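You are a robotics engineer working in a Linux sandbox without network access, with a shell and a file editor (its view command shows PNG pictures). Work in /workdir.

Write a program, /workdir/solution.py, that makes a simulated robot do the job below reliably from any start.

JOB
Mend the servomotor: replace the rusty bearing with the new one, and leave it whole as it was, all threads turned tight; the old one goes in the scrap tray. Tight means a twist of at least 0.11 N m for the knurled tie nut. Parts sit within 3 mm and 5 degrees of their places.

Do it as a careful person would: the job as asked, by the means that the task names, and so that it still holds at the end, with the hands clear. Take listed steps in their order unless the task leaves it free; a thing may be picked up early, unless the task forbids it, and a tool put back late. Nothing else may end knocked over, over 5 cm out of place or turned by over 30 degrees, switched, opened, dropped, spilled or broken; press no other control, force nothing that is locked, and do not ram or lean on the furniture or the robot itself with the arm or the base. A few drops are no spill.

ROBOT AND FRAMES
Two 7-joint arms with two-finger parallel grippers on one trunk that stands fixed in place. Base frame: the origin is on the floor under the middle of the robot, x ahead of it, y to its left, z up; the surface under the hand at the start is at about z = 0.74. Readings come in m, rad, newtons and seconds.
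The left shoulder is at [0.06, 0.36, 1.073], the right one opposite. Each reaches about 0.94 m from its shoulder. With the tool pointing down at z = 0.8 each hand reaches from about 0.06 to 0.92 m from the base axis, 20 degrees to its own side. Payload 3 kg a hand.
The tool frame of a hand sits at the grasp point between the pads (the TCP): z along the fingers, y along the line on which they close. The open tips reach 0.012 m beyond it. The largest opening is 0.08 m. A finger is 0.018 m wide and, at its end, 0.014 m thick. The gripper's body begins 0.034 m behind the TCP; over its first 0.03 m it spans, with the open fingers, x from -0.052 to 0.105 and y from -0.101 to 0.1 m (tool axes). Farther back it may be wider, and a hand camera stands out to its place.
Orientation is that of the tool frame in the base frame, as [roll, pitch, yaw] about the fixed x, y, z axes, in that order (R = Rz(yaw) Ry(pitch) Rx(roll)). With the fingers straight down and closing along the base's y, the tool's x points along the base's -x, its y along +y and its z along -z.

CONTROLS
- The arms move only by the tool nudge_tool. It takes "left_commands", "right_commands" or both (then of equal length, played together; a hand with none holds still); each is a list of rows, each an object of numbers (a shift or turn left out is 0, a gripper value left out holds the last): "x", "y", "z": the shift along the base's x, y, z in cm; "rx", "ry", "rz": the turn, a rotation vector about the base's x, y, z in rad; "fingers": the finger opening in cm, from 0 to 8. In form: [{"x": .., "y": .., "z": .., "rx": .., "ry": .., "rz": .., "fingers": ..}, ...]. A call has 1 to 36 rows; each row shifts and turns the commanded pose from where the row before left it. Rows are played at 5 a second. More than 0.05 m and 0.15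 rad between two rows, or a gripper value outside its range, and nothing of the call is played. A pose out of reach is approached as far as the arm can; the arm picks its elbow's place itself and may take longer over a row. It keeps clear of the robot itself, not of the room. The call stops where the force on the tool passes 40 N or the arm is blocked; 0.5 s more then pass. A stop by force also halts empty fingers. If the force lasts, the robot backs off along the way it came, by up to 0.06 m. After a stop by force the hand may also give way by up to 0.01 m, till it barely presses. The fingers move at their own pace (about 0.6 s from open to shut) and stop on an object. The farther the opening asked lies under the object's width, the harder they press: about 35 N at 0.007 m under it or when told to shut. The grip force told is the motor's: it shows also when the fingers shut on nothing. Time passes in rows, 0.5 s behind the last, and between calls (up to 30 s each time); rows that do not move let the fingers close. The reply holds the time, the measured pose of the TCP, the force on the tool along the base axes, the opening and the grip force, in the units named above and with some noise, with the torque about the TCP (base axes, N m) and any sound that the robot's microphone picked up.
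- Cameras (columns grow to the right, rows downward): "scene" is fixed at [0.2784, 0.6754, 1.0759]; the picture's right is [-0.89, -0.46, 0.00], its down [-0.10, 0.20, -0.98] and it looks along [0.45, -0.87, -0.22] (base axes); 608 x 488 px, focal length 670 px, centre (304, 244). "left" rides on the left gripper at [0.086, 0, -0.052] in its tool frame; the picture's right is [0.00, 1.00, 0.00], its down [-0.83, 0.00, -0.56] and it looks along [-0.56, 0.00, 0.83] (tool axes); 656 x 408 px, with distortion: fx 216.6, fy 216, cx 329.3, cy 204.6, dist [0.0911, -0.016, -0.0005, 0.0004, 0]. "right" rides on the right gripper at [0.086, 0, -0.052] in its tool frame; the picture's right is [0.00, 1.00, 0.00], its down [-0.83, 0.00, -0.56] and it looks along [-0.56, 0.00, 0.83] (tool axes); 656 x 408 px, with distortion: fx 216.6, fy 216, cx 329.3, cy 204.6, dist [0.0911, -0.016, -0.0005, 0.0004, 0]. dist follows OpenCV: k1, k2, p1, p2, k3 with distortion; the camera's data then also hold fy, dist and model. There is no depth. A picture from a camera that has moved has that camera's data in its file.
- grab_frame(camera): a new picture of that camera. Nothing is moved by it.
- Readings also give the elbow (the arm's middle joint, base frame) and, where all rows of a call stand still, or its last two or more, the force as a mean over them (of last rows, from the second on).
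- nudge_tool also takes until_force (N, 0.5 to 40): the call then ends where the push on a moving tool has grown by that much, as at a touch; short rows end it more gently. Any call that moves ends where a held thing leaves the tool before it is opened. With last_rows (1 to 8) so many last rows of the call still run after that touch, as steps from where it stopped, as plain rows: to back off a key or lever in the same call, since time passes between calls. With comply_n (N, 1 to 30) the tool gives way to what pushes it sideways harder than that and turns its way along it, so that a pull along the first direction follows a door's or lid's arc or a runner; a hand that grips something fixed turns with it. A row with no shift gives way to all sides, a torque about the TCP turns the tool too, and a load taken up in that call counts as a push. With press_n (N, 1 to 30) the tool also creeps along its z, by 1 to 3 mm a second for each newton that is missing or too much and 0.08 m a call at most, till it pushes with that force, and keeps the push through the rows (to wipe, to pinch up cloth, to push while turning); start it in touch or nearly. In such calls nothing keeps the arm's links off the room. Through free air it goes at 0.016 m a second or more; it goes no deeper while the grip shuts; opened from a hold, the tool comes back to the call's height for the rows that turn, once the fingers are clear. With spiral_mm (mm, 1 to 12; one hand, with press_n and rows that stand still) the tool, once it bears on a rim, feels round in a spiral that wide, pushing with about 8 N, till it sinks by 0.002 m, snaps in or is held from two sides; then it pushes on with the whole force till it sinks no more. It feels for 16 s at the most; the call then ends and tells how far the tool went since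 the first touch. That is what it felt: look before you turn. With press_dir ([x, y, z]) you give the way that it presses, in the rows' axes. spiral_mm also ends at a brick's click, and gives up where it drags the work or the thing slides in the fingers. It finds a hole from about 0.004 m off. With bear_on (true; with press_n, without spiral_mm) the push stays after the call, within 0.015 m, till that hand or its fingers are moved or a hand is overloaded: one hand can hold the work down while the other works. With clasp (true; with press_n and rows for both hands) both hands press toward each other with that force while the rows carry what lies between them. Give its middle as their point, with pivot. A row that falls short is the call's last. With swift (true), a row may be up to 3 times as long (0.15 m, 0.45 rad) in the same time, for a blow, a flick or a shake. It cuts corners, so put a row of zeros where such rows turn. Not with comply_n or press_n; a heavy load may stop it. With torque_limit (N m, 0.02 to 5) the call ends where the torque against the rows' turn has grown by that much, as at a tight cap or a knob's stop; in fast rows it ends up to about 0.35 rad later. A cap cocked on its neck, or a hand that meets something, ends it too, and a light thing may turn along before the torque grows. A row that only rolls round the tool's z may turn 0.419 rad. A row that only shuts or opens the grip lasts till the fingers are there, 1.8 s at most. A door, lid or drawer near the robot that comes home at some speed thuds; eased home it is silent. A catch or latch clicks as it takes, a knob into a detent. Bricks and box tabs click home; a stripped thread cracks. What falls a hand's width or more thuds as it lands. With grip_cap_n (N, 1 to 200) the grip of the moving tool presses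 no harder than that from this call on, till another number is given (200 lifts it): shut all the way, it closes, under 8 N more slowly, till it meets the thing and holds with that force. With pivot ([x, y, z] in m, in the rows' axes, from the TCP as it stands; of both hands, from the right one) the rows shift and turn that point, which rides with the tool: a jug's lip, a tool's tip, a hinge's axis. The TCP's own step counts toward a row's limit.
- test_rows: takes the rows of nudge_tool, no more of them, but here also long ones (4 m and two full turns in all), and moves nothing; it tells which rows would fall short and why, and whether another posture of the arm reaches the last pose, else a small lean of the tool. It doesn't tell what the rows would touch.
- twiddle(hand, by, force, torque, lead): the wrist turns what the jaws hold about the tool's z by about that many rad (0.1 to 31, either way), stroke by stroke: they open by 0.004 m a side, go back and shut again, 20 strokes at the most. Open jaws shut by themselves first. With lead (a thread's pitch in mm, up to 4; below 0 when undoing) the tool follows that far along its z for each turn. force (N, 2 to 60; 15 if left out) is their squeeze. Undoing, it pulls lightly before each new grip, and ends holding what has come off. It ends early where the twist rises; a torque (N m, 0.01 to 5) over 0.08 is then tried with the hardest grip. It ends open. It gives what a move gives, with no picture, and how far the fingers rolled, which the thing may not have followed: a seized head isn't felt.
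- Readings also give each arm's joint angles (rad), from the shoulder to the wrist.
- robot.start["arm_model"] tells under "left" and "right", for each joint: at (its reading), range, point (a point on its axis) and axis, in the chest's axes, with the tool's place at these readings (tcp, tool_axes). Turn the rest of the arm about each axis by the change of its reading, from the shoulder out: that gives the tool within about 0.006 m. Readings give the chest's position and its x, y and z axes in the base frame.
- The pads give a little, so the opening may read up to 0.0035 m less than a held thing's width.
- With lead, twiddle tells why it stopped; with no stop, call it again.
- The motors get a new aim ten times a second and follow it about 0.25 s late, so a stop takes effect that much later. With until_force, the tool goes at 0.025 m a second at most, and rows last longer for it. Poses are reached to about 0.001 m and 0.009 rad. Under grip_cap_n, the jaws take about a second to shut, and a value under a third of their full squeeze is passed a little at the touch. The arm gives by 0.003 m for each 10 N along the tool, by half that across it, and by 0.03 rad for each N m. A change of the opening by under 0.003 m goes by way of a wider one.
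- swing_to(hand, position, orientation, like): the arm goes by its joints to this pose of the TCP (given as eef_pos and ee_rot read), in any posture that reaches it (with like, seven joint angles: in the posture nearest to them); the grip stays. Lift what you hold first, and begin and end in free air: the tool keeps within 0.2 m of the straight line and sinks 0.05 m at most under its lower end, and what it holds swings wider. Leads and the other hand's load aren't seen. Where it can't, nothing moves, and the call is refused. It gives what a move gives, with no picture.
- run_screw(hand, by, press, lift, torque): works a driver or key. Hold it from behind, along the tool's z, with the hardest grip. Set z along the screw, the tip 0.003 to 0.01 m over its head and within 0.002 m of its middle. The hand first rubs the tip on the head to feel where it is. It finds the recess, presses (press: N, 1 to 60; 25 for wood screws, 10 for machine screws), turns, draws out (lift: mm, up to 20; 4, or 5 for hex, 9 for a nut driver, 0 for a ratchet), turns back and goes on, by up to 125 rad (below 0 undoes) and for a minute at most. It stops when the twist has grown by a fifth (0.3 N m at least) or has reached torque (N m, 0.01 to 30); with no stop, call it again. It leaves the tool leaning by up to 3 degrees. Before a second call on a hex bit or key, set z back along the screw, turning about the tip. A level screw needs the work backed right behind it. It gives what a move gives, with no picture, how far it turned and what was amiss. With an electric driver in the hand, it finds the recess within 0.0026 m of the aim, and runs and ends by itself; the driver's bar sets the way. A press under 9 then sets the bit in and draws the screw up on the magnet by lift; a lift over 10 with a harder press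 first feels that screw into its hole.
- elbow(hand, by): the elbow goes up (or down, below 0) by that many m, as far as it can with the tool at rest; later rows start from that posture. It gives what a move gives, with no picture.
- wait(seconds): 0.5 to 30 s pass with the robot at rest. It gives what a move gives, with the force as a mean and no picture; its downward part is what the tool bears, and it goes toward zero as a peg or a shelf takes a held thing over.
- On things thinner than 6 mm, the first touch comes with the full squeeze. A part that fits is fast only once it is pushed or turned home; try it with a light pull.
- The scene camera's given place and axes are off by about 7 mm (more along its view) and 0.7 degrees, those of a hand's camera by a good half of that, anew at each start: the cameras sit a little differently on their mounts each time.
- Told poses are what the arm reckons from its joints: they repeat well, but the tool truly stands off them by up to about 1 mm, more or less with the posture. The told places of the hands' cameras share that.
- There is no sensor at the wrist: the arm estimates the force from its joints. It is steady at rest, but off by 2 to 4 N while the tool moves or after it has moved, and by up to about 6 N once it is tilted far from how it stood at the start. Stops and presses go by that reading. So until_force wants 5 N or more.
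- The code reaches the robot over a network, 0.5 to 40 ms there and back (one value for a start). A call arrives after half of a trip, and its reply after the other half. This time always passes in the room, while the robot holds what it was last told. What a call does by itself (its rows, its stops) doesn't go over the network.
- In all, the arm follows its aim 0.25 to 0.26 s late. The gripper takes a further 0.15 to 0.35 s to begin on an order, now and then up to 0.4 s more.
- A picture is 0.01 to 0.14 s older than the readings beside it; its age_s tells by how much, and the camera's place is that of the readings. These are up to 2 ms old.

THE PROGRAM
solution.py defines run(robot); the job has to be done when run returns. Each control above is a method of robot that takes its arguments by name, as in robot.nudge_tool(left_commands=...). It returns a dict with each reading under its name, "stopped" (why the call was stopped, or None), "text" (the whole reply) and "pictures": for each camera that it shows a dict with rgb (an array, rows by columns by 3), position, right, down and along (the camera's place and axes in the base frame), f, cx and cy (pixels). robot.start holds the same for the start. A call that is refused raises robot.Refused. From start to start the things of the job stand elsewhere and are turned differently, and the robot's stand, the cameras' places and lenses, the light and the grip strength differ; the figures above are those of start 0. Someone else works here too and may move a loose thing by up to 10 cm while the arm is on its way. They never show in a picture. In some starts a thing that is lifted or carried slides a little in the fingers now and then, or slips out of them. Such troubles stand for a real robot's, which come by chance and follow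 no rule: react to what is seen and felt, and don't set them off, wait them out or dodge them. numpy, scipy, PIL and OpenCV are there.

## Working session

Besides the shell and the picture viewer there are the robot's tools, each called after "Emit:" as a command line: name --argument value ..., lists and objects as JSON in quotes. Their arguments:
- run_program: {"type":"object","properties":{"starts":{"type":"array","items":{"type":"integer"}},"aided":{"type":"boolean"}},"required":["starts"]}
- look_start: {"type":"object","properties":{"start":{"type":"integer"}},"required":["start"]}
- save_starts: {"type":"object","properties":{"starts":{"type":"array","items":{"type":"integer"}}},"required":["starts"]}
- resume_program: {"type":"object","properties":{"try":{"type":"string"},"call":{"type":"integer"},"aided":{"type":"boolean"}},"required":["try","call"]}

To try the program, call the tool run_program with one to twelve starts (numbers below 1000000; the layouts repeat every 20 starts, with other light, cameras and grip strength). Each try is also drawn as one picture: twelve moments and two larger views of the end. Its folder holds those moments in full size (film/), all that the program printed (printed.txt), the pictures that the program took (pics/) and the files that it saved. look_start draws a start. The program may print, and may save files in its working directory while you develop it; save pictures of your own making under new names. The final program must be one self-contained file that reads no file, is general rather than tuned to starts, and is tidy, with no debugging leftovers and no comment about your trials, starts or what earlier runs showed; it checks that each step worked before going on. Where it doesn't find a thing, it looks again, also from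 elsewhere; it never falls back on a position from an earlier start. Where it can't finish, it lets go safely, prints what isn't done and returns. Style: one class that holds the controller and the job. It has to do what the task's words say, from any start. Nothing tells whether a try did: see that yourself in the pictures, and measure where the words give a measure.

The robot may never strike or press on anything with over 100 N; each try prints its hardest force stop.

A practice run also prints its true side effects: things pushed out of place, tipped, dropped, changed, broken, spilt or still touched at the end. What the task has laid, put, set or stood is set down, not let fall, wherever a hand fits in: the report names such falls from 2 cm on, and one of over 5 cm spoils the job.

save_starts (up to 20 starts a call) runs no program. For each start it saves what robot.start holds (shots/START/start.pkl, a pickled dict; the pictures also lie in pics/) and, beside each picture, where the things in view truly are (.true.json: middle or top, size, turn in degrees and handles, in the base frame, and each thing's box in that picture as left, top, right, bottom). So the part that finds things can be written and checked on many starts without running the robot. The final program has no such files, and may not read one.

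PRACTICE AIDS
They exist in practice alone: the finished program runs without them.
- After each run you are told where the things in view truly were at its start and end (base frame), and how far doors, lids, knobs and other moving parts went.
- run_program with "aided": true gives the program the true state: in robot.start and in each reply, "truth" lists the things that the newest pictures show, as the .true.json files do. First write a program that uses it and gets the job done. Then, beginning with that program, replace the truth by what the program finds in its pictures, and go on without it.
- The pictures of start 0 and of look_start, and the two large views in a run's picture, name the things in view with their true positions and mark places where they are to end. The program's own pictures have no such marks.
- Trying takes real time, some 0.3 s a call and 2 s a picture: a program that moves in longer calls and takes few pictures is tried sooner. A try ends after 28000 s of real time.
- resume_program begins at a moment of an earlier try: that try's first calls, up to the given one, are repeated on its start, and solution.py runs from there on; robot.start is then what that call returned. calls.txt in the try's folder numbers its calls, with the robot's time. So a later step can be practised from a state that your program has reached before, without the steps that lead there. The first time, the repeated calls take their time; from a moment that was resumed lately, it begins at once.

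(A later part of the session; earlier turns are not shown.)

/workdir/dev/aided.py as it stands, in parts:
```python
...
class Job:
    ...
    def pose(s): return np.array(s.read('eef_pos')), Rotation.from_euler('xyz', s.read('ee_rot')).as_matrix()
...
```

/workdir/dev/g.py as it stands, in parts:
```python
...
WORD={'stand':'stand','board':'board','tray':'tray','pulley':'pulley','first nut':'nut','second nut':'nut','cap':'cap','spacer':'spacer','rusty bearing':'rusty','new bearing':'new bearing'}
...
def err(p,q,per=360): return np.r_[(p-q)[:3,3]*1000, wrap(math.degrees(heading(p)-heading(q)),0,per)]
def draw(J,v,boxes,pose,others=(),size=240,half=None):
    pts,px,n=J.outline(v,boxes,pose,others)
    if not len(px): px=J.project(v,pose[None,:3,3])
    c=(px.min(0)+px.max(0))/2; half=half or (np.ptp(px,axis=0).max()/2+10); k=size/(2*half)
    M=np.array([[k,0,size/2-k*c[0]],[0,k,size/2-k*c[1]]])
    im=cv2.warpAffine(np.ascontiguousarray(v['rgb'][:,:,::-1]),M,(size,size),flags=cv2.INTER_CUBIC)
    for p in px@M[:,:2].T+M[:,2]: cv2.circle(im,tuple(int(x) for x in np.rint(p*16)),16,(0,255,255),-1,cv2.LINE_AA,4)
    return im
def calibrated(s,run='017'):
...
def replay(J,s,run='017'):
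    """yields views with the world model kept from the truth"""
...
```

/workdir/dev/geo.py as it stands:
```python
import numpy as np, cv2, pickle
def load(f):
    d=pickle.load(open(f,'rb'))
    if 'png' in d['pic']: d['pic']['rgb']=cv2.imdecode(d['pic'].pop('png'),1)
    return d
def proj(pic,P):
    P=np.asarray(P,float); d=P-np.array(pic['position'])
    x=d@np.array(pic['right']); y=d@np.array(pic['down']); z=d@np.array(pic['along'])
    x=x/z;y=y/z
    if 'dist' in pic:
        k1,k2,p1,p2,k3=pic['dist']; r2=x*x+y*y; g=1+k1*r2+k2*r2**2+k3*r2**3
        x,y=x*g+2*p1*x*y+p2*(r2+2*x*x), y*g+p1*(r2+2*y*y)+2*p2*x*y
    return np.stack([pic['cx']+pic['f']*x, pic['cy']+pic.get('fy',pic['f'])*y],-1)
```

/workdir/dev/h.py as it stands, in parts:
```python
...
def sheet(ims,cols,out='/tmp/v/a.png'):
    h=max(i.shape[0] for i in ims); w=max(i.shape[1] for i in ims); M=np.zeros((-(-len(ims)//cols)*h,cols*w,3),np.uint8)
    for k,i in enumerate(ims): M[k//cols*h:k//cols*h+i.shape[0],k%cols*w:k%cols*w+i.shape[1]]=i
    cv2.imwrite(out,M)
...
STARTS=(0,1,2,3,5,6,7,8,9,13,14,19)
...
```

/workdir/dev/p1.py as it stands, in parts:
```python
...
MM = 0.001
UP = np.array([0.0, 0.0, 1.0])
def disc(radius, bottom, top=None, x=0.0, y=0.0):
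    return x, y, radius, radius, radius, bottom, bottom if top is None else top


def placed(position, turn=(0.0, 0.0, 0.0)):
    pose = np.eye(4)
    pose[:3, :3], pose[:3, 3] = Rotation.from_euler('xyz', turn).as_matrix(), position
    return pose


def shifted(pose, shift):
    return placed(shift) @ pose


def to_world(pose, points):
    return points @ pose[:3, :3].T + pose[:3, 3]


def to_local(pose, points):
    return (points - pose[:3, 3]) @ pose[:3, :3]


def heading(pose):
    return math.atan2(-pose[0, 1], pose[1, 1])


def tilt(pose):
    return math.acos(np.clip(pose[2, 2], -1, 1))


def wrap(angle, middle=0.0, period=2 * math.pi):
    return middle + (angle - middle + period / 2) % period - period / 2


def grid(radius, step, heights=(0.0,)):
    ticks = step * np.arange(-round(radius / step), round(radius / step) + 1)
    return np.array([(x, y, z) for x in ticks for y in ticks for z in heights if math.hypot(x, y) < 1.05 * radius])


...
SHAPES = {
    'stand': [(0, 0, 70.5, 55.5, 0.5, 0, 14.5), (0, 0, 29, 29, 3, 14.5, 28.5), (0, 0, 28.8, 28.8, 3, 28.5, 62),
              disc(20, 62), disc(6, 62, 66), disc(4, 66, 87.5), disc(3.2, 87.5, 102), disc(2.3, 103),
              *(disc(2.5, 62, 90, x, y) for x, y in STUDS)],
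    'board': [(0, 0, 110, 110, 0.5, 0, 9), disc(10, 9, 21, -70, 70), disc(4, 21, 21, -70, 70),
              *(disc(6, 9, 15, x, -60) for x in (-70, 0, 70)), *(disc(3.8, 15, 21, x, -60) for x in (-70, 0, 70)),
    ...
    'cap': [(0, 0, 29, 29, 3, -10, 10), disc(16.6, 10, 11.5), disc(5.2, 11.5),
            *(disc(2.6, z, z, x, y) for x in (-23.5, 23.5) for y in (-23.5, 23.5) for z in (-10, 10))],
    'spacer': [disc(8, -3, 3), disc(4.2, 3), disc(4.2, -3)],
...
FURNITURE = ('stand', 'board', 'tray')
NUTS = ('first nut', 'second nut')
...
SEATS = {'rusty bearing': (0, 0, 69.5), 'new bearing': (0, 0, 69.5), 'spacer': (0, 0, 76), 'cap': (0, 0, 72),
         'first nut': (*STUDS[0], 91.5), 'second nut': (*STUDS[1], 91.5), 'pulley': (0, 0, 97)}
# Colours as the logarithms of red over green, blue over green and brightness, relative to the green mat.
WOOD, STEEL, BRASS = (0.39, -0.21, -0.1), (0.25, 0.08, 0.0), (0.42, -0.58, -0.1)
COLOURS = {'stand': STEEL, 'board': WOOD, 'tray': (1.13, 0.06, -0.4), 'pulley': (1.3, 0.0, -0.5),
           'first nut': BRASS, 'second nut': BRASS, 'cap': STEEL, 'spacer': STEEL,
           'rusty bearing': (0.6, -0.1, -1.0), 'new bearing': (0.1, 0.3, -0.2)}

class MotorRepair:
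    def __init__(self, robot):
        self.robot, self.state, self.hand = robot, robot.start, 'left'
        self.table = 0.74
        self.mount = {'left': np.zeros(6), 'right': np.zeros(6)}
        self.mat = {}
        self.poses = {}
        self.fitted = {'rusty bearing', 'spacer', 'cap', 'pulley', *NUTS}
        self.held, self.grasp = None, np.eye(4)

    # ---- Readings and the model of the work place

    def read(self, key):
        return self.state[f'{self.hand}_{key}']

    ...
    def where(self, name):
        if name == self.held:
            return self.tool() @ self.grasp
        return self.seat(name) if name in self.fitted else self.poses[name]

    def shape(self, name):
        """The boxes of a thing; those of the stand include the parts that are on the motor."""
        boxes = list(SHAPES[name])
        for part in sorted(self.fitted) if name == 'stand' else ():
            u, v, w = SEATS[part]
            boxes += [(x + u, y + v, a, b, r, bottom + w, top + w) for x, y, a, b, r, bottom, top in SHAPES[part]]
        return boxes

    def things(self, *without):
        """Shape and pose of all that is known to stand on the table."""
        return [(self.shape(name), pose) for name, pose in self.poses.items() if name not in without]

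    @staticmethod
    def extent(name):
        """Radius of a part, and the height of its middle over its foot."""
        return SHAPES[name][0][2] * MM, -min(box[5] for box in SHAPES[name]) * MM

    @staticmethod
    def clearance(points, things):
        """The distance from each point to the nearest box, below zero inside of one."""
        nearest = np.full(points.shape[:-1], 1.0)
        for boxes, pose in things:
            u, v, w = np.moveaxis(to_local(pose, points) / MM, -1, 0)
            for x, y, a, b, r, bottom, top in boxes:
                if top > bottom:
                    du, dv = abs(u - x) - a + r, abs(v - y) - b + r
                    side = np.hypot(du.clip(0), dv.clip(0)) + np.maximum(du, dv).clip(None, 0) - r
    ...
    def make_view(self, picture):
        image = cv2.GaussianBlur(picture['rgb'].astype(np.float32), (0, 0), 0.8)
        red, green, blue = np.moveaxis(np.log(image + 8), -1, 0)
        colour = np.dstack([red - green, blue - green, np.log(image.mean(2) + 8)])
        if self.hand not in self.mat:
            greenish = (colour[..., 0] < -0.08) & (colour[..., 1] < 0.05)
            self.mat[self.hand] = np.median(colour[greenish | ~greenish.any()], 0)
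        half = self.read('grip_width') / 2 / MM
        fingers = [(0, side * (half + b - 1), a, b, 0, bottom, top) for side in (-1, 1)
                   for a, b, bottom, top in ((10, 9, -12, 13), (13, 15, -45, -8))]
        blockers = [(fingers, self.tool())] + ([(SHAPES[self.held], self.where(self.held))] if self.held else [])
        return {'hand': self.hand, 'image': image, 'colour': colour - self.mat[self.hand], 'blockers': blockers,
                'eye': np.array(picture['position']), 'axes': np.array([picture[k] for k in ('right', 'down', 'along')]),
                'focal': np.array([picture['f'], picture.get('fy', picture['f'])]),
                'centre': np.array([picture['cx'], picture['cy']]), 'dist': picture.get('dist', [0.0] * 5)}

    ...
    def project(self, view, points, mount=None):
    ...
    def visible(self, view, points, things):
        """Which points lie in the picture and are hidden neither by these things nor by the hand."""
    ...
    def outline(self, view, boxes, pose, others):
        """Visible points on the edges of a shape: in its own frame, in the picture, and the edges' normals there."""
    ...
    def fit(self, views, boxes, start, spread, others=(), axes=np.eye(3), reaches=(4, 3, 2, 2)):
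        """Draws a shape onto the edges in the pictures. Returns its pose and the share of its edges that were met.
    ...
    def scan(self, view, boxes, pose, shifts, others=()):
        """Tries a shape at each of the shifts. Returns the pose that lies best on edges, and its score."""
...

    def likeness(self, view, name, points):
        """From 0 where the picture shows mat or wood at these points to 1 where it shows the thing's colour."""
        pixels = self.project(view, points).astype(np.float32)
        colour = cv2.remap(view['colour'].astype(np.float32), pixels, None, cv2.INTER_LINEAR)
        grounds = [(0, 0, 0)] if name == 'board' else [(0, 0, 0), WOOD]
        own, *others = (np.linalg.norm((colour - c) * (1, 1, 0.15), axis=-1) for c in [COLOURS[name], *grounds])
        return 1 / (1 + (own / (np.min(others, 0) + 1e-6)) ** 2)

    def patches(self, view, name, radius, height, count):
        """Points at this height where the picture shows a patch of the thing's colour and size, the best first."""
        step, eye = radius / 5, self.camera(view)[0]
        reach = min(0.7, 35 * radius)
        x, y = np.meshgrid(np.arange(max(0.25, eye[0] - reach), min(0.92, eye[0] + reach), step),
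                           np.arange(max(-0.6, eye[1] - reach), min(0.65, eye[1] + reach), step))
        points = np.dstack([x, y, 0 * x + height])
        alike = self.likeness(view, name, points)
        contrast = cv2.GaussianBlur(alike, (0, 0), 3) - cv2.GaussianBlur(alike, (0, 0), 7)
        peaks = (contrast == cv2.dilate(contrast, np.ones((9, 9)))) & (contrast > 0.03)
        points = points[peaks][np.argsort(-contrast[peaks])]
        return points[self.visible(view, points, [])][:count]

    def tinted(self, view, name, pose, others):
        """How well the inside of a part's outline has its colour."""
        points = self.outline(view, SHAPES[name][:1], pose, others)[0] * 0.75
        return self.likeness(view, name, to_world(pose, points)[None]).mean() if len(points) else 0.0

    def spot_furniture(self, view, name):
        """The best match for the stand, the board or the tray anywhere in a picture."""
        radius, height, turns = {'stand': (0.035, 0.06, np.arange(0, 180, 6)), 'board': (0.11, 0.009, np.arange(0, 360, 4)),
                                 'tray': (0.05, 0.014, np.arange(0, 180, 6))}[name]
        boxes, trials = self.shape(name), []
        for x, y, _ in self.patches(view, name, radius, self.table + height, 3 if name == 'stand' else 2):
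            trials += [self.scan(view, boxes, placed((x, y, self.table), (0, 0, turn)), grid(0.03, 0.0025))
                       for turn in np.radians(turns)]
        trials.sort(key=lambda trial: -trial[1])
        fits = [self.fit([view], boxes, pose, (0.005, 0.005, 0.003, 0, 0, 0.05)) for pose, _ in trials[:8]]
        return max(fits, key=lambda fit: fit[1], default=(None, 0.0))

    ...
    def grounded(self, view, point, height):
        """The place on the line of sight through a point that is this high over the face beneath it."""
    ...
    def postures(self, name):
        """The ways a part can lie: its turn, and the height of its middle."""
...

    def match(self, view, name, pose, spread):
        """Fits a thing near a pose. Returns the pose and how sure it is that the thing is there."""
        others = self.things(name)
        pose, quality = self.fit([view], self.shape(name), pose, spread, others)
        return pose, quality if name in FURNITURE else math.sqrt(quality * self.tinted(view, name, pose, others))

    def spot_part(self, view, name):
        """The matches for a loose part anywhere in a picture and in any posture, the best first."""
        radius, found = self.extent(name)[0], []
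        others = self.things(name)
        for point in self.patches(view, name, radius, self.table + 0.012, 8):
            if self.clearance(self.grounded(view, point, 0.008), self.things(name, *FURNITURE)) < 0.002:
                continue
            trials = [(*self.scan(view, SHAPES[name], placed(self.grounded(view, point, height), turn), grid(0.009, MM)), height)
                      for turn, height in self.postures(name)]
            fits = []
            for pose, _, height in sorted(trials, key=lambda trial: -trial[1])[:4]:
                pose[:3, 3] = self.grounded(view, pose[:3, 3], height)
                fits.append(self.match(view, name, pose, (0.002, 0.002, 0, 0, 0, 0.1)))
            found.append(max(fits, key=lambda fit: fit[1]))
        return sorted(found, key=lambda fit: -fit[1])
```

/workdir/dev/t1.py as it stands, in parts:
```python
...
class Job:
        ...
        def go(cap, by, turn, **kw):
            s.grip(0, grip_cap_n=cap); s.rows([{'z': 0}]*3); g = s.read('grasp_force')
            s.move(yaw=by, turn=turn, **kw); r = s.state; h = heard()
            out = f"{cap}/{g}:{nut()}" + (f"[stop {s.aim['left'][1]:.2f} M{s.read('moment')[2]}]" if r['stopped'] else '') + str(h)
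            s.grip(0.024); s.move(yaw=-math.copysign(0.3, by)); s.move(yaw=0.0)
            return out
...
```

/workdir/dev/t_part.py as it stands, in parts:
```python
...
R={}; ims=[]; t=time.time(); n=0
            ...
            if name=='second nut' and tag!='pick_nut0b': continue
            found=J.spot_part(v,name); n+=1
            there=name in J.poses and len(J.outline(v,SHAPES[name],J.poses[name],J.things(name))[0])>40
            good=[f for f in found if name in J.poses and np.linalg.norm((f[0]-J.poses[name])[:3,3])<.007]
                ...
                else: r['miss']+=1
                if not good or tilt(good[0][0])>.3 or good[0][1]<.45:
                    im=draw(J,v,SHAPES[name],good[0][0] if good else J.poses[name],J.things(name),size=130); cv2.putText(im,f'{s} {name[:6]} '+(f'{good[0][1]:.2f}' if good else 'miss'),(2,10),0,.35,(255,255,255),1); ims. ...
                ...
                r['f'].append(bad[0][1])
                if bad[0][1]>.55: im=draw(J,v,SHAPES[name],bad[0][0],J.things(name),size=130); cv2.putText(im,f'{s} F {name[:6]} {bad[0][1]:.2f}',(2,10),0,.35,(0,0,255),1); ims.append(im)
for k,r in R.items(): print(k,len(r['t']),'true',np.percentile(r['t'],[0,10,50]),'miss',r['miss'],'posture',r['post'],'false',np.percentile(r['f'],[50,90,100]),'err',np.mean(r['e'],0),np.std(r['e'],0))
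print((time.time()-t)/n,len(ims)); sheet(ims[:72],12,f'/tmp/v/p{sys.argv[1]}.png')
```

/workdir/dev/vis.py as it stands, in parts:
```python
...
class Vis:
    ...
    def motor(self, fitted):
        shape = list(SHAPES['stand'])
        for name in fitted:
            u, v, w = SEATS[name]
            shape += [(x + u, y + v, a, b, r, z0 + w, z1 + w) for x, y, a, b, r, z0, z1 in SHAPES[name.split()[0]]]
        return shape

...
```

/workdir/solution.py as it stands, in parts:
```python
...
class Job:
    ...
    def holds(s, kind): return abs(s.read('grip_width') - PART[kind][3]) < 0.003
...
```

```bash
cd /workdir && python - <<'E'
s=open('dev/p1.py').read()
s=s.replace("""        radius, found = self.extent(name)[0], []
        others = self.things(name)
        for point in self.patches(view, name, radius, self.table + 0.012, 8):
            if self.clearance(self.grounded(view, point, 0.008), self.things(name, *FURNITURE)) < 0.002:
                continue
            trials = [(*self.scan(view, SHAPES[name], placed(self.grounded(view, point, height), turn), grid(0.009, MM)), height)
                      for turn, height in self.postures(name)]
""","""        radius, found, others = self.extent(name)[0], [], self.things(name)
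        for point in self.patches(view, name, radius, self.table + 0.015, 10):
            if self.clearance(self.grounded(view, point, 0.008), others) < MM:
                continue
            trials = [(*self.scan(view, SHAPES[name], placed(self.grounded(view, point, height), turn),
                                  grid(0.8 * radius, MM), others), height) for turn, height in self.postures(name)]
""").replace("""            found.append(max(fits, key=lambda fit: fit[1]))
""","""            found.append(max(fits, key=lambda fit: fit[1]))
        found = [(pose, score) for pose, score in found if self.clearance(pose[:3, 3], others) > MM]
""")
s=s.replace("for z in (-10, 10))],","for z in (-10, 10)), disc(11.2, -10)],")
open('dev/p1.py','w').write(s)
s=open('dev/t_part.py').read()
s=s.replace("for k,r in R.items(): print","for k,r in R.items():\n  if r['t']: print").replace("there=name in J.poses and","if name=='new bearing' and name in J.poses: continue\n            there=name in J.poses and").replace("bad[0][1]>.55","bad[0][1]>.62").replace("if not good or tilt(good[0][0])>.3 or","if not good or tilt(good[0][0])>.3 and name!='pulley' or")
open('dev/t_part.py','w').write(s)
E
export OMP_NUM_THREADS=1; (python dev/t_part.py 0 > /tmp/v/o0.txt 2>&1 &  python dev/t_part.py 1 > /tmp/v/o1.txt 2>&1; wait); cat /tmp/v/o0.txt /tmp/v/o1.txt | cut -c1-200
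```

```text
pulley 22 true [0.63 0.76 0.83] miss 0 posture 6 false [0.29 0.41 0.55] err [ 0.28 -0.16  0.05] [0.95 0.54 0.21]
nut 21 true [0.55 0.7  0.74] miss 1 posture 1 false [0.49 0.61 0.66] err [ 0.4   0.1  -0.05] [1.44 0.68 0.23]
cap 6 true [0.68 0.68 0.71] miss 17 posture 0 false [0.4  0.49 0.6 ] err [-0.21 -0.76  0.  ] [0.89 1.06 0.  ]
spacer 19 true [0.74 0.79 0.81] miss 0 posture 0 false [0.51 0.67 0.74] err [ 0.22 -0.25  0.  ] [0.52 0.31 0.  ]
rusty 6 true [0.67 0.69 0.72] miss 1 posture 0 false [0.38 0.57 0.63] err [ 0.13 -0.12  0.  ] [0.66 0.73 0.  ]
1.4014223244725441 36
pulley 25 true [0.75 0.76 0.84] miss 0 posture 5 false [0.3  0.54 0.69] err [0.31 0.06 0.  ] [0.58 0.41 0.  ]
nut 21 true [0.71 0.71 0.76] miss 3 posture 0 false [0.48 0.6  0.65] err [0.11 0.24 0.  ] [0.64 0.58 0.  ]
cap 8 true [0.66 0.7  0.73] miss 18 posture 2 false [0.41 0.51 0.66] err [0.16 0.15 0.  ] [0.49 0.6  0.  ]
spacer 19 true [0.76 0.78 0.81] miss 2 posture 0 false [0.5  0.69 0.73] err [0.09 0.07 0.  ] [0.29 0.38 0.  ]
rusty 7 true [0.71 0.71 0.73] miss 3 posture 0 false [0.41 0.58 0.68] err [0.   0.35 0.  ] [0.68 0.7  0.  ]
1.332134123537477 50
```

View /tmp/v/p1.png

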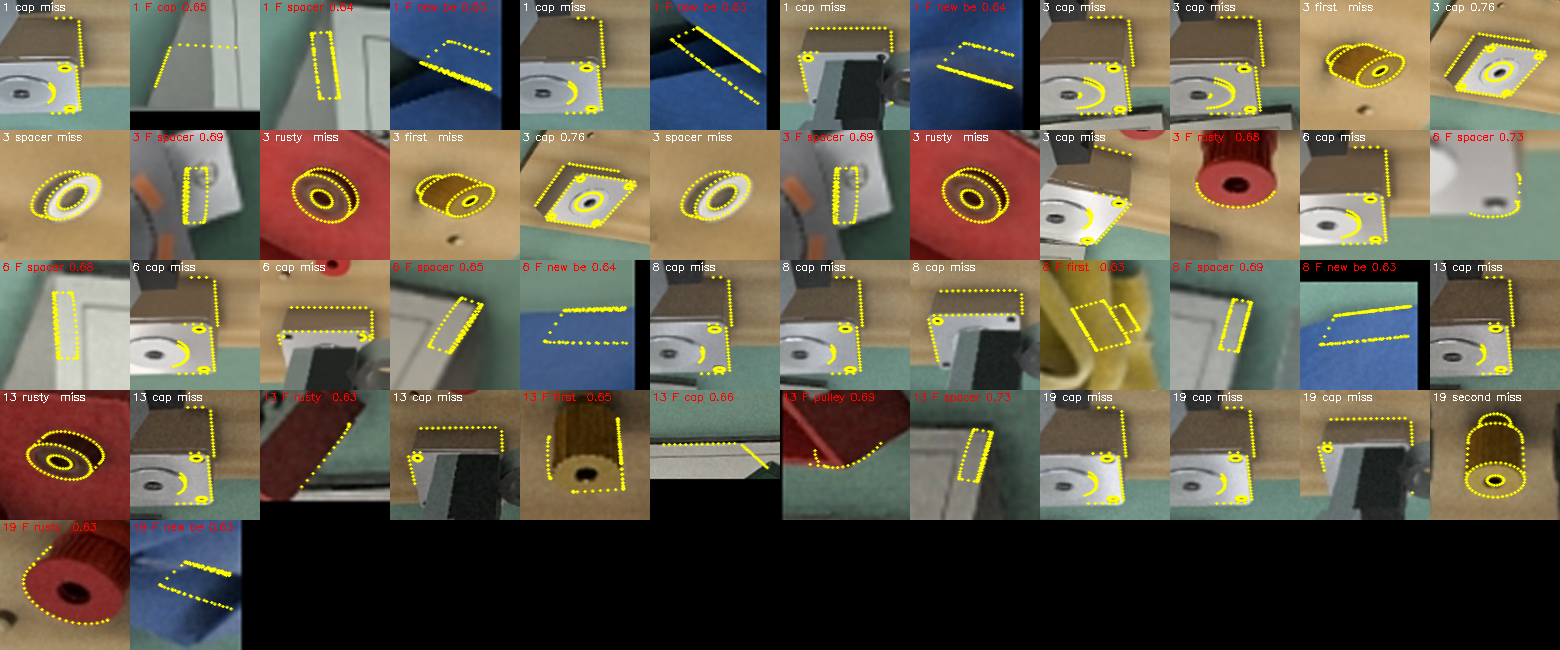

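```bash
cd /workdir && python - <<'E'
s=open('dev/p1.py').read()
s=s.replace("""    def likeness(self, view, name, points):
        \"\"\"From 0 where the picture shows mat or wood at these points to 1 where it shows the thing's colour.\"\"\"
        pixels = self.project(view, points).astype(np.float32)
        colour = cv2.remap(view['colour'].astype(np.float32), pixels, None, cv2.INTER_LINEAR)
        grounds = [(0, 0, 0)] if name == 'board' else [(0, 0, 0), WOOD]
        own, *others = (np.linalg.norm((colour - c) * (1, 1, 0.15), axis=-1) for c in [COLOURS[name], *grounds])
""","""    @staticmethod
    def likeness(view, name, pixels):
        \"\"\"From 0 where these pixels show mat, wood or tray to 1 where they show the thing's colour.\"\"\"
        colour = cv2.remap(view['colour'], pixels.astype(np.float32), None, cv2.INTER_LINEAR)
        grounds = [ground for ground in (MAT, WOOD, RED) if ground != COLOURS[name]]
        own, *others = (np.linalg.norm((colour - c) * (1, 1, 0.2), axis=-1) for c in [COLOURS[name], *grounds])
""")
s=s.replace("WOOD, STEEL, BRASS = (0.39, -0.21, -0.1), (0.25, 0.08, 0.0), (0.42, -0.58, -0.1)","MAT, WOOD, RED, STEEL, BRASS = (0, 0, 0), (0.39, -0.21, -0.1), (1.2, 0.03, -0.45), (0.25, 0.08, 0), (0.42, -0.58, -0.3)")
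s=s.replace("'tray': (1.13, 0.06, -0.4), 'pulley': (1.3, 0.0, -0.5)","'tray': RED, 'pulley': RED")
s=s.replace("alike = self.likeness(view, name, points)","alike = self.likeness(view, name, self.project(view, points))")
s=s.replace("radius, height, count):","radius, height):").replace("[self.visible(view, points, [])][:count]","[self.visible(view, points, [])]").replace("self.table + height, 3 if name == 'stand' else 2):","self.table + height)[:3]:").replace("reach = min(0.7, 35 * radius)","reach = min(0.7, 40 * radius)")
a=s.index("    def tinted("); b=s.index("    def spot_furniture")
s=s[:a]+'''    def tint(self, view, name, pose):
        """How well a part's place has its colour, and how well the ring around that place has."""
        points, pixels, _ = self.outline(view, SHAPES[name][:1], pose, self.things(name))
        if len(points) < 10:
            return 0.0, 0.0
        middle, angle = self.project(view, pose[:3, 3]), np.arange(24) * math.pi / 12
        ring = middle + 1.3 * np.linalg.norm(pixels - middle, axis=1).max() * np.c_[np.cos(angle), np.sin(angle)]
        inside = self.project(view, to_world(pose, 0.75 * points))
        return self.likeness(view, name, inside[None]).mean(), self.likeness(view, name, ring[None]).mean()

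'''+s[b:]
a=s.index("    def match(")
s=s[:a]+'''    def match(self, view, name, pose, spread):
        """Fits a thing near a pose. Returns the pose and how sure it is that the thing is there."""
        pose, quality = self.fit([view], self.shape(name), pose, spread, self.things(name))
        return pose, quality if name in FURNITURE else math.sqrt(quality * self.tint(view, name, pose)[0])

    def spot_part(self, view, name, near):
        """The matches for a loose part anywhere in a picture and in any posture, the best first."""
        radius, found, others = self.extent(name)[0], [], self.things(name)
        points = self.patches(view, name, radius, self.table + 0.015)[:40]
        points = points[np.argsort(np.arange(len(points)) + 60 * np.linalg.norm(points[:, :2] - near[:2], axis=1))]
        points = [point for point in points if self.clearance(self.grounded(view, point, 0.008), others) > MM]
        for point in points[:8]:
            trials = [(*self.scan(view, SHAPES[name], placed(self.grounded(view, point, height), turn),
                                  grid(0.8 * radius, MM), others), height) for turn, height in self.postures(name)]
            fits = []
            for pose, _, height in sorted(trials, key=lambda trial: -trial[1])[:4]:
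                pose[:3, 3] = self.grounded(view, pose[:3, 3], height)
                fits.append(self.match(view, name, pose, (0.002, 0.002, 0, 0, 0, 0.1)))
            pose, score = max(fits, key=lambda fit: fit[1])
            if self.clearance(pose[:3, 3], others) > MM and self.visible(view, pose[None, :3, 3], others)[0]:
                found.append((pose, score - 0.3 * self.tint(view, name, pose)[1]))
        return sorted(found, key=lambda fit: -fit[1])

    def see_grasp(self, view):
        """Measures how the held part sits between the pads; it can slide along them and turn about their axis."""
        boxes, tool = SHAPES[self.held], self.tool()
        view = {**view, 'blockers': view['blockers'][:1]}
        shifts = np.array([(x, 0, z) for x in range(-3, 4) for z in range(-2, 10)]) * MM @ tool[:3, :3].T
        starts = [tool @ self.grasp]
        for turn in (-0.4, -0.2, 0, 0.2, 0.4):
            grasp = placed(self.grasp[:3, 3], (0, turn, 0))
            grasp[:3, :3] = grasp[:3, :3] @ self.grasp[:3, :3]
            starts.append(self.scan(view, boxes, tool @ grasp, shifts)[0])
        fits = [self.fit([view], boxes, start, (0.0003, 0.0002, 0.002, 0, 0.05, 0), axes=tool[:3, :3], reaches=(3, 2, 2))
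                for start in starts]
        return fits
'''
open('dev/p1.py','w').write(s)
s=open('dev/t_part.py').read()
s=s.replace("J.spot_part(v,name)","J.spot_part(v,name,J.poses[name][:3,3]+(.05,.05,0) if name in J.poses else J.tool()[:3,3])").replace("bad[0][1]>.62","bad[0][1]>.52").replace("if not good or tilt","if not good and name!='cap' or good and (tilt").replace("good[0][1]<.45:","good[0][1]<.5):")
open('dev/t_part.py','w').write(s)
E
cat > dev/t_held.py <<'E'
from g import *
R={}; ims=[]; S={}; B=[]; P=[]
for s in STARTS[int(sys.argv[1])::2]:
    J=calibrated(s); st0=J.poses['stand'].copy()
    for v,kind,nm in replay(J,s):
        if J.held:
            tr=[t for t in v['truth'] if WORD[nm] in t['name']]; tr=min(tr,key=lambda t:np.linalg.norm(t['centre']-J.tool()[:3,3]))
            true=J.grasp.copy(); J.grasp[:2,3]=0; J.grasp[2,3]-=.002; fits=J.see_grasp(v); best=max(fits,key=lambda f:f[1]); g=np.linalg.inv(J.tool())@best[0]
            e=(g-true)[:3,3]*1000; lean=math.degrees(math.atan2(g[0,2],-g[2,2])); R.setdefault(WORD[nm],[]).append([*e,lean,best[1],fits[0][1]])
            if abs(e[2])>1.5 or abs(e[0])>1.5 or abs(lean)>4:
                im=draw(J,{**v,'blockers':v['blockers'][:1]},SHAPES[nm],best[0],size=190); cv2.putText(im,f"{s} {e.round(1)} {lean:.0f}/{tr['tilt']} {best[1]:.2f}",(2,10),0,.35,(255,255,255),1); ims.append(im)
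            J.grasp=g; v['blockers'][1]=(SHAPES[nm],best[0])
            if nm=='pulley' and kind in('held','over'):
                def rough(z):
                    a=np.linspace(-.7,.7,40); T=J.tool(); c=best[0][:3,3]
                    pts=c+np.array([[.01*math.cos(t)*T[:3,0]+.01*math.sin(t)*T[:3,1]+best[0][:3,2]*zz*MM for t in a] for zz in z])
                    L=cv2.remap(v['colour'][...,2].copy(),J.project(v,pts).astype(np.float32),None,1).mean(0); return np.abs(np.diff(L,2)).mean(),L.mean()
                P.append([*rough((3,4,5,6)),*rough((-7,-6,-5,-4))])
        if np.linalg.norm((J.tool()-st0)[:2,3])<.06:
            p,q=J.match(v,'stand',st0,(.002,.002,0,0,0,.02)); S.setdefault(kind+'_'+WORD.get(nm,''),[]).append([*err(p,st0)[[0,1,3]],q]) if J.hand=='left' else 0
        elif J.hand=='left':
            p,q=J.match(v,'board',J.poses['board'],(.002,.002,0,0,0,.02)); B.append([*err(p,J.poses['board'])[[0,1,3]],q])
for k,r in R.items(): print('%-12s'%k,len(r),'mean',np.mean(r,0),'sd',np.std(r,0),'minq',np.min(r,0)[4].round(2))
for k,r in S.items(): print('%-18s'%k,'rms',np.sqrt(np.mean(np.square(r),0))[:3],'q',np.percentile(np.array(r)[:,3],[0,50])) if sys.argv[1]=='0' else 0
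print('board',np.std(B,0),np.percentile(np.array(B)[:,3],[0,5,50])); P=np.array(P); print('pulley',np.percentile(P[:,0]/P[:,2],[0,10,50]),np.percentile(P[:,1]-P[:,3],[0,50,90,100]))
print(len(ims)); sheet(ims[:32],8,f'/tmp/v/h{sys.argv[1]}.png')
E
export OMP_NUM_THREADS=1; (python dev/t_part.py 1 > /tmp/v/o0.txt 2>&1 &  (python dev/t_held.py 0; python dev/t_held.py 1) > /tmp/v/o1.txt 2>&1; wait); cat /tmp/v/o0.txt /tmp/v/o1.txt | cut -c1-200
```

```text
pulley 25 true [0.62 0.74 0.82] miss 0 posture 6 false [0.26 0.37 0.49] err [0.41 0.04 0.04] [0.85 0.42 0.2 ]
nut 21 true [0.69 0.7  0.75] miss 3 posture 0 false [0.4  0.49 0.59] err [0.1  0.24 0.  ] [0.63 0.58 0.  ]
cap 8 true [0.6  0.62 0.67] miss 18 posture 2 false [0.31 0.46 0.6 ] err [0.16 0.15 0.  ] [0.49 0.6  0.  ]
spacer 21 true [0.73 0.75 0.79] miss 0 posture 0 false [0.43 0.55 0.6 ] err [0.13 0.17 0.  ] [0.3  0.48 0.  ]
rusty 10 true [0.62 0.64 0.69] miss 0 posture 0 false [0.3  0.41 0.46] err [-0.16  0.4   0.  ] [0.64 0.6  0.  ]
1.2241285064827807 19
pulley       33 mean [-2.43  0.05  0.85  0.2   0.61  0.25] sd [0.9  0.39 0.5  0.53 0.06 0.12] minq 0.46
nut          44 mean [ 0.25  0.08 -0.59 -0.88  0.56  0.23] sd [1.34 0.48 0.86 3.37 0.05 0.2 ] minq 0.45
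cap          22 mean [-0.37  0.07 -0.29  0.01  0.6   0.26] sd [0.54 0.41 0.41 0.34 0.03 0.16] minq 0.54
spacer       22 mean [-1.3   0.08  0.21 -2.07  0.47  0.27] sd [0.94 0.45 1.36 6.67 0.06 0.13] minq 0.35
rusty        12 mean [-2.46 -0.02  0.71 -3.06  0.51  0.3 ] sd [1.47 0.39 1.9  7.88 0.1  0.07] minq 0.37
new bearing  12 mean [-1.27 -0.01  0.3   0.62  0.74  0.37] sd [1.37 0.45 0.72 0.51 0.05 0.12] minq 0.65
pick_pulley        rms [0.16 0.19 0.04] q [0.68 0.72]
held_pulley        rms [0.14 0.17 0.05] q [0.67 0.71]
pick_nut           rms [0.33 0.31 0.16] q [0.54 0.65]
turned_nut         rms [0.32 0.55 0.22] q [0.41 0.5 ]
held_nut           rms [0.34 0.27 0.18] q [0.57 0.63]
pick_cap           rms [0.42 0.27 0.19] q [0.56 0.59]
held_cap           rms [0.5  0.23 0.13] q [0.58 0.64]
pick_spacer        rms [0.43 0.34 0.23] q [0.61 0.64]
held_spacer        rms [0.45 0.26 0.23] q [0.6  0.64]
over_new bearing   rms [0.29 0.34 0.22] q [0.62 0.65]
put_new bearing    rms [0.55 0.34 0.2 ] q [0.65 0.67]
over_spacer        rms [0.49 0.33 0.22] q [0.65 0.7 ]
put_spacer         rms [0.49 0.19 0.22] q [0.62 0.63]
over_cap           rms [0.35 0.26 0.12] q [0.57 0.61]
put_cap            rms [0.62 0.43 0.09] q [0.53 0.56]
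over_nut           rms [0.53 0.58 0.22] q [0.45 0.54]
tight_nut          rms [0.6  0.42 0.27] q [0.49 0.57]
put_nut            rms [0.44 0.51 0.23] q [0.52 0.63]
over_pulley        rms [0.6  0.36 0.34] q [0.59 0.62]
on_pulley          rms [0.63 0.2  0.2 ] q [0.52 0.61]
pressed_pulley     rms [0.49 0.24 0.19] q [0.56 0.61]
put_pulley         rms [0.62 0.34 0.17] q [0.64 0.67]
end_               rms [0.45 0.28 0.16] q [0.65 0.69]
stuck_pulley       rms [0.87 0.33 0.74] q [0.6 0.6]
board [0.37 0.44 0.12 0.06] [0.39 0.44 0.54]
pulley [ 5.1  11.73 16.17] [-0.39 -0.32 -0.25 -0.23]
70
pulley       35 mean [-2.33  0.1   1.07  0.03  0.58  0.19] sd [0.95 0.38 0.55 0.44 0.06 0.08] minq 0.44
nut          45 mean [ 0.43 -0.   -0.62 -0.41  0.56  0.27] sd [0.76 0.33 0.57 0.43 0.05 0.21] minq 0.46
cap          22 mean [-0.25  0.12 -0.28 -0.02  0.59  0.21] sd [0.6  0.39 0.42 0.2  0.03 0.1 ] minq 0.51
spacer       23 mean [-1.33  0.1   0.42 -1.26  0.48  0.26] sd [1.33 0.24 1.17 4.62 0.06 0.13] minq 0.38
rusty        12 mean [-2.04  0.08  1.   -0.3   0.51  0.31] sd [1.38 0.47 1.24 1.49 0.08 0.09] minq 0.38
new bearing  13 mean [-1.44  0.15  0.53  0.18  0.68  0.32] sd [0.74 0.4  0.42 0.69 0.1  0.05] minq 0.46
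board [0.27 0.39 0.14 0.07] [0.36 0.43 0.55]
pulley [ 5.54  6.51 14.97] [-0.37 -0.3  -0.26 -0.26]
64
```

```bash
cd /workdir && python - <<'E'
s=open('dev/p1.py').read()
a=s.index("    def see_grasp(")
s=s[:a]+'''    def see_grasp(self, view):
        """Measures how the held part sits between the pads; it can slide along them and turn about their axis."""
        boxes, tool = SHAPES[self.held], self.tool()
        bare = {**view, 'blockers': view['blockers'][:1]}
        slides = np.outer(np.arange(-3, 10, 0.5) * MM, tool[:3, 2])
        fits = []
        for turn in (0, -0.15, 0.15, -0.3, 0.3, -0.5, 0.5):
            grasp = placed(self.grasp[:3, 3], (0, turn, 0))
            grasp[:3, :3] = grasp[:3, :3] @ self.grasp[:3, :3]
            start = self.scan(bare, boxes, tool @ grasp, slides)[0]
            pose, quality = self.fit([bare], boxes, start, (0, 0.0002, 0.001, 0, 0.02, 0), axes=tool[:3, :3], reaches=(3, 2, 2))
            fits.append((pose, quality - 0.2 * abs(turn)))
        pose, quality = max(fits, key=lambda fit: fit[1])
        self.grasp = np.linalg.inv(tool) @ pose
        view['blockers'][1] = boxes, pose
        return pose, quality
'''
open('dev/p1.py','w').write(s)
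s=open('dev/t_held.py').read()
s=s.replace("J.grasp[:2,3]=0; J.grasp[2,3]-=.002; fits=J.see_grasp(v); best=max(fits,key=lambda f:f[1]);","J.grasp[:2,3]=0; J.grasp[2,3]-=.002; best=J.see_grasp(v); fits=[best];").replace("if sys.argv[1]=='0' else 0","if 0 else 0")
open('dev/t_held.py','w').write(s)
E
export OMP_NUM_THREADS=1; (python dev/t_held.py 0 > /tmp/v/o0.txt 2>&1 &  python dev/t_held.py 1 > /tmp/v/o1.txt 2>&1; wait); cat /tmp/v/o0.txt /tmp/v/o1.txt | cut -c1-200; python -c "
import cv2,numpy as np
a,b=[cv2.imread(f'/tmp/v/h{i}.png') for i in (0,1)]; cv2.imwrite('/tmp/v/a.png',np.vstack([a[:380],b[:380]]))"
```

```text
pulley       33 mean [-0.12  0.06 -0.38 -0.5   0.57  0.57] sd [0.57 0.38 0.37 0.33 0.06 0.06] minq 0.47
nut          44 mean [-0.27  0.08 -0.19 -0.16  0.56  0.56] sd [0.67 0.48 0.49 0.24 0.05 0.05] minq 0.4
cap          22 mean [-0.24  0.07 -0.33  0.02  0.6   0.6 ] sd [0.44 0.4  0.48 0.26 0.03 0.03] minq 0.54
spacer       22 mean [ 0.06  0.07 -0.72 -1.34  0.43  0.43] sd [0.57 0.44 0.84 5.91 0.06 0.06] minq 0.31
rusty        12 mean [-0.03 -0.01 -0.42 -2.19  0.41  0.41] sd [0.43 0.43 0.4  3.42 0.07 0.07] minq 0.3
new bearing  12 mean [ 0.15 -0.02 -0.56 -0.08  0.72  0.72] sd [0.35 0.45 0.34 0.18 0.04 0.04] minq 0.64
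board [0.37 0.44 0.12 0.06] [0.39 0.44 0.54]
pulley [ 5.55 10.87 14.62] [-0.41 -0.34 -0.27 -0.25]
10
pulley       35 mean [-0.16  0.09 -0.14 -0.46  0.56  0.56] sd [0.58 0.37 0.35 0.28 0.06 0.06] minq 0.41
nut          45 mean [-0.25 -0.01 -0.2  -0.27  0.56  0.56] sd [0.62 0.33 0.51 0.19 0.05 0.05] minq 0.45
cap          22 mean [-0.1   0.12 -0.35 -0.05  0.59  0.59] sd [0.48 0.38 0.38 0.3  0.03 0.03] minq 0.51
spacer       23 mean [-0.02  0.09 -0.44 -0.11  0.44  0.44] sd [0.58 0.25 0.62 0.36 0.06 0.06] minq 0.31
rusty        12 mean [ 0.05  0.09 -0.34 -0.29  0.43  0.43] sd [0.43 0.45 0.52 0.3  0.06 0.06] minq 0.33
new bearing  13 mean [ 0.27  0.15 -0.51 -0.22  0.64  0.64] sd [0.41 0.4  0.37 0.22 0.13 0.13] minq 0.34
board [0.27 0.39 0.14 0.07] [0.36 0.43 0.55]
pulley [ 5.51  6.17 14.23] [-0.39 -0.32 -0.28 -0.27]
2
```

View /tmp/v/a.png

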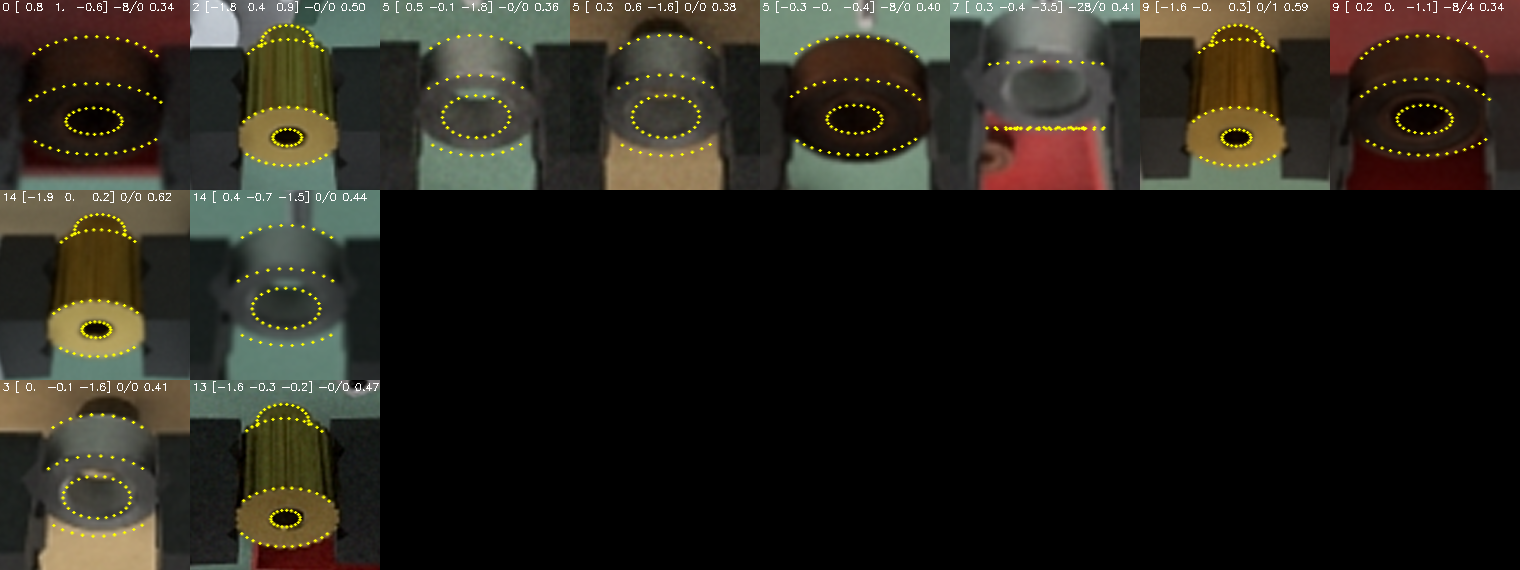

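```bash
cd /workdir && python - <<'E'
s=open('dev/p1.py').read()
s=s.replace('''def shifted(pose, shift):''','''def hand_pose(position, yaw, pitch):
    """The tool points down; a positive pitch raises the side of the camera."""
    return placed(position, (0, math.pi + pitch, yaw))


def shifted(pose, shift):''')
s=s.replace('''

class MotorRepair:''','''
# For each part in mm: how high over its middle the tool grips it, and the width that the fingers then read.
GRIPS = {'pulley': (6, 19), 'first nut': (7.5, 16), 'second nut': (7.5, 16), 'cap': (6, 57.7), 'spacer': (10.2, 14.6),
         'rusty bearing': (6.5, 20.5), 'new bearing': (6, 20.5)}

# Places on the board, in mm in its frame: the middle of the new bearing on its peg, and where the parts are laid.
SPARE = (70, -60, 18.5)
PARKING = {'pulley': (35, -30), 'first nut': (-35, -25), 'second nut': (-35, 30), 'cap': (45, 55), 'spacer': (0, -90)}

TIPS = 0.012             # from the tool's point to the finger tips
SHAFT_TOP, STUD_TOP, MOTOR_TOP = 0.103, 0.090, 0.106
THREAD = 0.005           # from a loose nut on its stud down to the cap
THREAD_TURN = 43.0       # radians over that way
TRAVEL = 0.145           # height of the tool over the table on its ways
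WRIST = (-3.23, 1.66)    # range of the last joint, less a margin
REACH = 0.79             # from a shoulder, seen from above
LEAN, STEEP = 0.42, 0.87  # most pitch for setting down, and the pitch for gripping a part that has fallen over
TRIES = 5


class MotorRepair:''')
s=s.replace('''        self.held, self.grasp = None, np.eye(4)
''','''        self.lost = {}
        self.held, self.grasp = None, np.eye(4)
        self.bumps = []
        self.aim = {}
        for self.hand in ('right', 'left'):
            self.resync()
''').replace("self.robot, self.state, self.hand = robot, robot.start, 'left'","self.robot, self.state = robot, robot.start")
s=s.replace("    def read(self, key):","""    @property
    def side(self):
        return 1 if self.hand == 'left' else -1

    def read(self, key):""")
a=s.index("    def see_grasp(")
s=s[:a]+'''    def spot_on_motor(self, view, name):
        """The match for a part that has fallen back onto its shaft or stud, at any height."""
        seat, boxes = self.seat(name), SHAPES[name]
        pose = self.scan(view, boxes, seat, np.outer(np.arange(0, 0.03, 0.0005), UP), self.things(name))[0]
        pose, score = self.match(view, name, pose, (0.0002, 0.0002, 0.001, 0, 0, 0))
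        return (seat if pose[2, 3] < seat[2, 3] + 0.002 else pose), score

    def teeth_up(self, view, pose):
        """The pulley's pose, turned over if need be so that its toothed end is on top of its smooth hub."""
        eye = to_local(pose, self.camera(view)[0])
        angle = math.atan2(eye[1], eye[0]) + np.linspace(-0.7, 0.7, 30)
        roughness = []
        for end in (1, -1):
            points = np.array([np.c_[10 * np.cos(angle), 10 * np.sin(angle), 0 * angle + end * z] for z in (4, 5, 6)])
            pixels = self.project(view, to_world(pose, points * MM)).astype(np.float32)
            brightness = cv2.remap(view['colour'], pixels, None, cv2.INTER_LINEAR)[..., 2].mean(0)
            roughness.append(np.abs(np.diff(brightness, 2)).mean())
        return pose if roughness[0] > roughness[1] else pose @ placed((0, 0, 0), (math.pi, 0, 0))

    def see_grasp(self, view):
        """Measures how the held part sits between the pads; it can slide along them and turn about their axis."""
        boxes, tool = SHAPES[self.held], self.tool()
        bare = {**view, 'blockers': view['blockers'][:1]}
        slides = np.outer(np.arange(-3, 10, 0.5) * MM, tool[:3, 2])
        fits = []
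        for turn in (0, -0.1, 0.1, -0.2, 0.2, -0.35, 0.35):
            grasp = placed(self.grasp[:3, 3], (0, turn, 0))
            grasp[:3, :3] = grasp[:3, :3] @ self.grasp[:3, :3]
            start = self.scan(bare, boxes, tool @ grasp, slides)[0]
            pose, quality = self.fit([bare], boxes, start, (0, 0, 0.001, 0, 0.02, 0), axes=tool[:3, :3], reaches=(3, 2, 2))
            fits.append((pose, quality - 0.15 * math.sqrt(abs(turn))))
        pose, quality = max(fits, key=lambda fit: fit[1])
        if quality > 0.25:
            self.grasp = np.linalg.inv(tool) @ pose
            view['blockers'][1] = boxes, pose
'''
open('dev/p1.py','w').write(s)
E
cat > dev/p2.py <<'E'

    # ---- Moving a hand

    def call(self, control, **arguments):
        """Runs one control of the robot and notices when the held part is gone."""
        self.state = getattr(self.robot, control)(**arguments)
        name = self.held
        if name and self.read('grip_width') < GRIPS[name][1] * MM - 0.005:
            self.lost[name], self.held = self.where(name)[:3, 3], None
            self.resync()
            raise RuntimeError(f'the {name} slipped out of the fingers')

    def resync(self):
        """Takes the measured pose for the commanded one, with the yaw counted the way the wrist is wound."""
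        tool = self.tool()
        self.aim[self.hand] = {'position': tool[:3, 3], 'axes': tool[:3, :3], 'pitch': math.atan2(tool[2, 0], -tool[2, 2]),
                               'yaw': wrap(heading(tool), self.side * self.read('joint angles')[6])}

    def trim(self):
        """Lets the next move make up for what the hand at rest is off its aim."""
        aim = self.aim[self.hand]
        error = self.tool()[:3, 3] - aim['position']
        aim['position'] = aim['position'] + error * (1.0 if np.linalg.norm(error) > 0.0015 else 0.5)

    def move(self, position=None, yaw=None, pitch=None, pace=0.04, rest=0, **options):
        """Moves in a straight line, pace metres a row. Returns False where a touch that was asked for ended it."""
        aim, tool = self.aim[self.hand], self.tool()
        position = aim['position'] if position is None else np.array(position, float)
        yaw, pitch = aim['yaw'] if yaw is None else yaw, aim['pitch'] if pitch is None else pitch
        if Rotation.from_matrix(tool[:3, :3] @ aim['axes'].T).magnitude() > 0.02:
            self.resync()
            aim = self.aim[self.hand]
        elif np.linalg.norm(tool[:3, 3] - aim['position']) > 0.002:
            aim['position'] = tool[:3, 3]
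        shift, turn, nod, axes = position - aim['position'], yaw - aim['yaw'], pitch - aim['pitch'], aim['axes']
        skew = Rotation.from_matrix(axes @ hand_pose(0, aim['yaw'], aim['pitch'])[:3, :3].T).as_rotvec()
        only_rolls = np.abs([*shift[:2], *skew, pitch, nod]).max() < 1e-6 and abs(shift[2]) < 0.004
        angle = math.hypot(turn, nod) + np.linalg.norm(skew)
        count = max(1, math.ceil(np.linalg.norm(shift) / pace), math.ceil(angle / (0.41 if only_rolls else 0.14)))
        rows = []
        for left in np.linspace(1, 0, count + 1)[1:]:
            before = axes
            axes = Rotation.from_rotvec(skew * left).as_matrix() @ hand_pose(0, yaw - turn * left, pitch - nod * left)[:3, :3]
            step = [*(100 * shift / count), *Rotation.from_matrix(axes @ before.T).as_rotvec()]
            rows.append(dict(zip(('x', 'y', 'z', 'rx', 'ry', 'rz'), map(float, step))))
        rows += [{'z': 0}] * rest
        self.aim[self.hand] = aim = {'position': position, 'axes': axes, 'pitch': pitch, 'yaw': yaw}
        guarded = 'until_force' in options or 'press_n' in options
        for first in range(0, len(rows), 36):
            self.call('nudge_tool', **{f'{self.hand}_commands': rows[first:first + 36]}, **options)
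            if self.state['stopped'] and not guarded:
                self.resync()
                raise RuntimeError(f'the {self.hand} hand was stopped on its way')
            if self.state['stopped'] or 'press_n' in options:
                aim['position'] = np.r_[position[:2], self.read('eef_pos')[2]]
            if self.state['stopped']:
                return False
        return True

    def height(self, z, **options):
        return self.move(np.r_[self.aim[self.hand]['position'][:2], z], **options)

    def grip(self, opening, force=200):
        self.call('nudge_tool', **{f'{self.hand}_commands': [{'fingers': 100 * opening}]}, grip_cap_n=force)
        return self.read('grip_width')

    def travel(self, position, yaw, pitch=0.0):
        """Goes to a pose by way of a height that is clear of everything on the table."""
        aim = self.aim[self.hand]
        level = self.table + TRAVEL + 0.1 * max(0, -pitch, -aim['pitch'])
        if aim['position'][2] < level - 0.002 and (np.linalg.norm(aim['position'][:2] - position[:2]) > 0.005
                                                   or math.hypot(yaw - aim['yaw'], pitch - aim['pitch']) > 0.05):
            self.height(level)
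        if position[2] < level < self.aim[self.hand]['position'][2] + 0.002:
            self.move((*position[:2], level), yaw, pitch)
        self.move(position, yaw, pitch, rest=2)
        if np.linalg.norm(self.tool()[:3, 3] - position) > 0.01:
            raise RuntimeError(f'the {self.hand} hand does not reach that far')

    def withdraw(self):
        self.travel(np.array([0.47, 0.4 * self.side, self.table + 0.27]), 0.0)

    def reaches(self, hand, position):
        return math.hypot(position[0] - 0.06, position[1] - (0.36 if hand == 'left' else -0.36)) < REACH

    def use_hand(self, position, wanted):
        """Changes to the wanted hand if it reaches the position, else to the other; the idle one moves aside."""
        other = 'left' if wanted == 'right' else 'right'
        hand = other if self.reaches(other, position) and not self.reaches(wanted, position) else wanted
        if hand != self.hand and not self.held:
            self.withdraw()
            self.hand = hand

    def wrist_span(self):
        """The lowest and the highest yaw that the wrist can roll to where it is."""
        zero = self.aim[self.hand]['yaw'] - self.side * self.read('joint angles')[6]
        return sorted(zero + self.side * limit for limit in WRIST)

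    def look(self):
        picture = self.robot.grab_frame(camera=self.hand)['pictures'][self.hand]
        self.trim()
        return self.make_view(picture)

    # ---- Finding things

    def survey(self, name):
        """Searches for the stand, the board or the tray from high up; what lay on it is taken to have gone along."""
        for x, y in ((0.5, -0.05), (0.5, 0.12), (0.45, -0.25), (0.6, 0.0), (0.55, 0.3)):
            self.travel(np.array([x, self.side * max(-y, -0.15), self.table + 0.3]), 0.0)
            pose, quality = self.spot_furniture(self.look(), name)
            if quality > 0.42:
                pose[2, 3] = self.table
                for part in set(self.poses) - set(FURNITURE) if name in self.poses else ():
                    if self.lies_on(part, name):
                        self.poses[part] = pose @ np.linalg.inv(self.poses[name]) @ self.poses[part]
                if name == 'stand' and name in self.poses and abs(wrap(heading(pose) - heading(self.poses[name]))) > math.pi / 2:
                    pose = pose @ placed((0, 0, 0), (0, 0, math.pi))
                self.poses[name] = pose
                return
        raise RuntimeError(f'the {name} is nowhere to be seen')

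    def lies_on(self, name, furniture):
        return np.all(np.abs(to_local(self.poses[furniture], self.poses[name][:3, 3])[:2]) < np.array(SHAPES[furniture][0][2:4]) * MM)

    def track(self, view, name):
        """Measures a piece of furniture anew. Returns whether it still stands where it stood."""
        old = self.poses[name]
        pose, quality = self.match(view, name, old, (0.002, 0.002, 0, 0, 0, 0.02))
        if quality < 0.45:
            start = self.scan(view, self.shape(name), old, grid(0.012, MM), self.things(name))[0]
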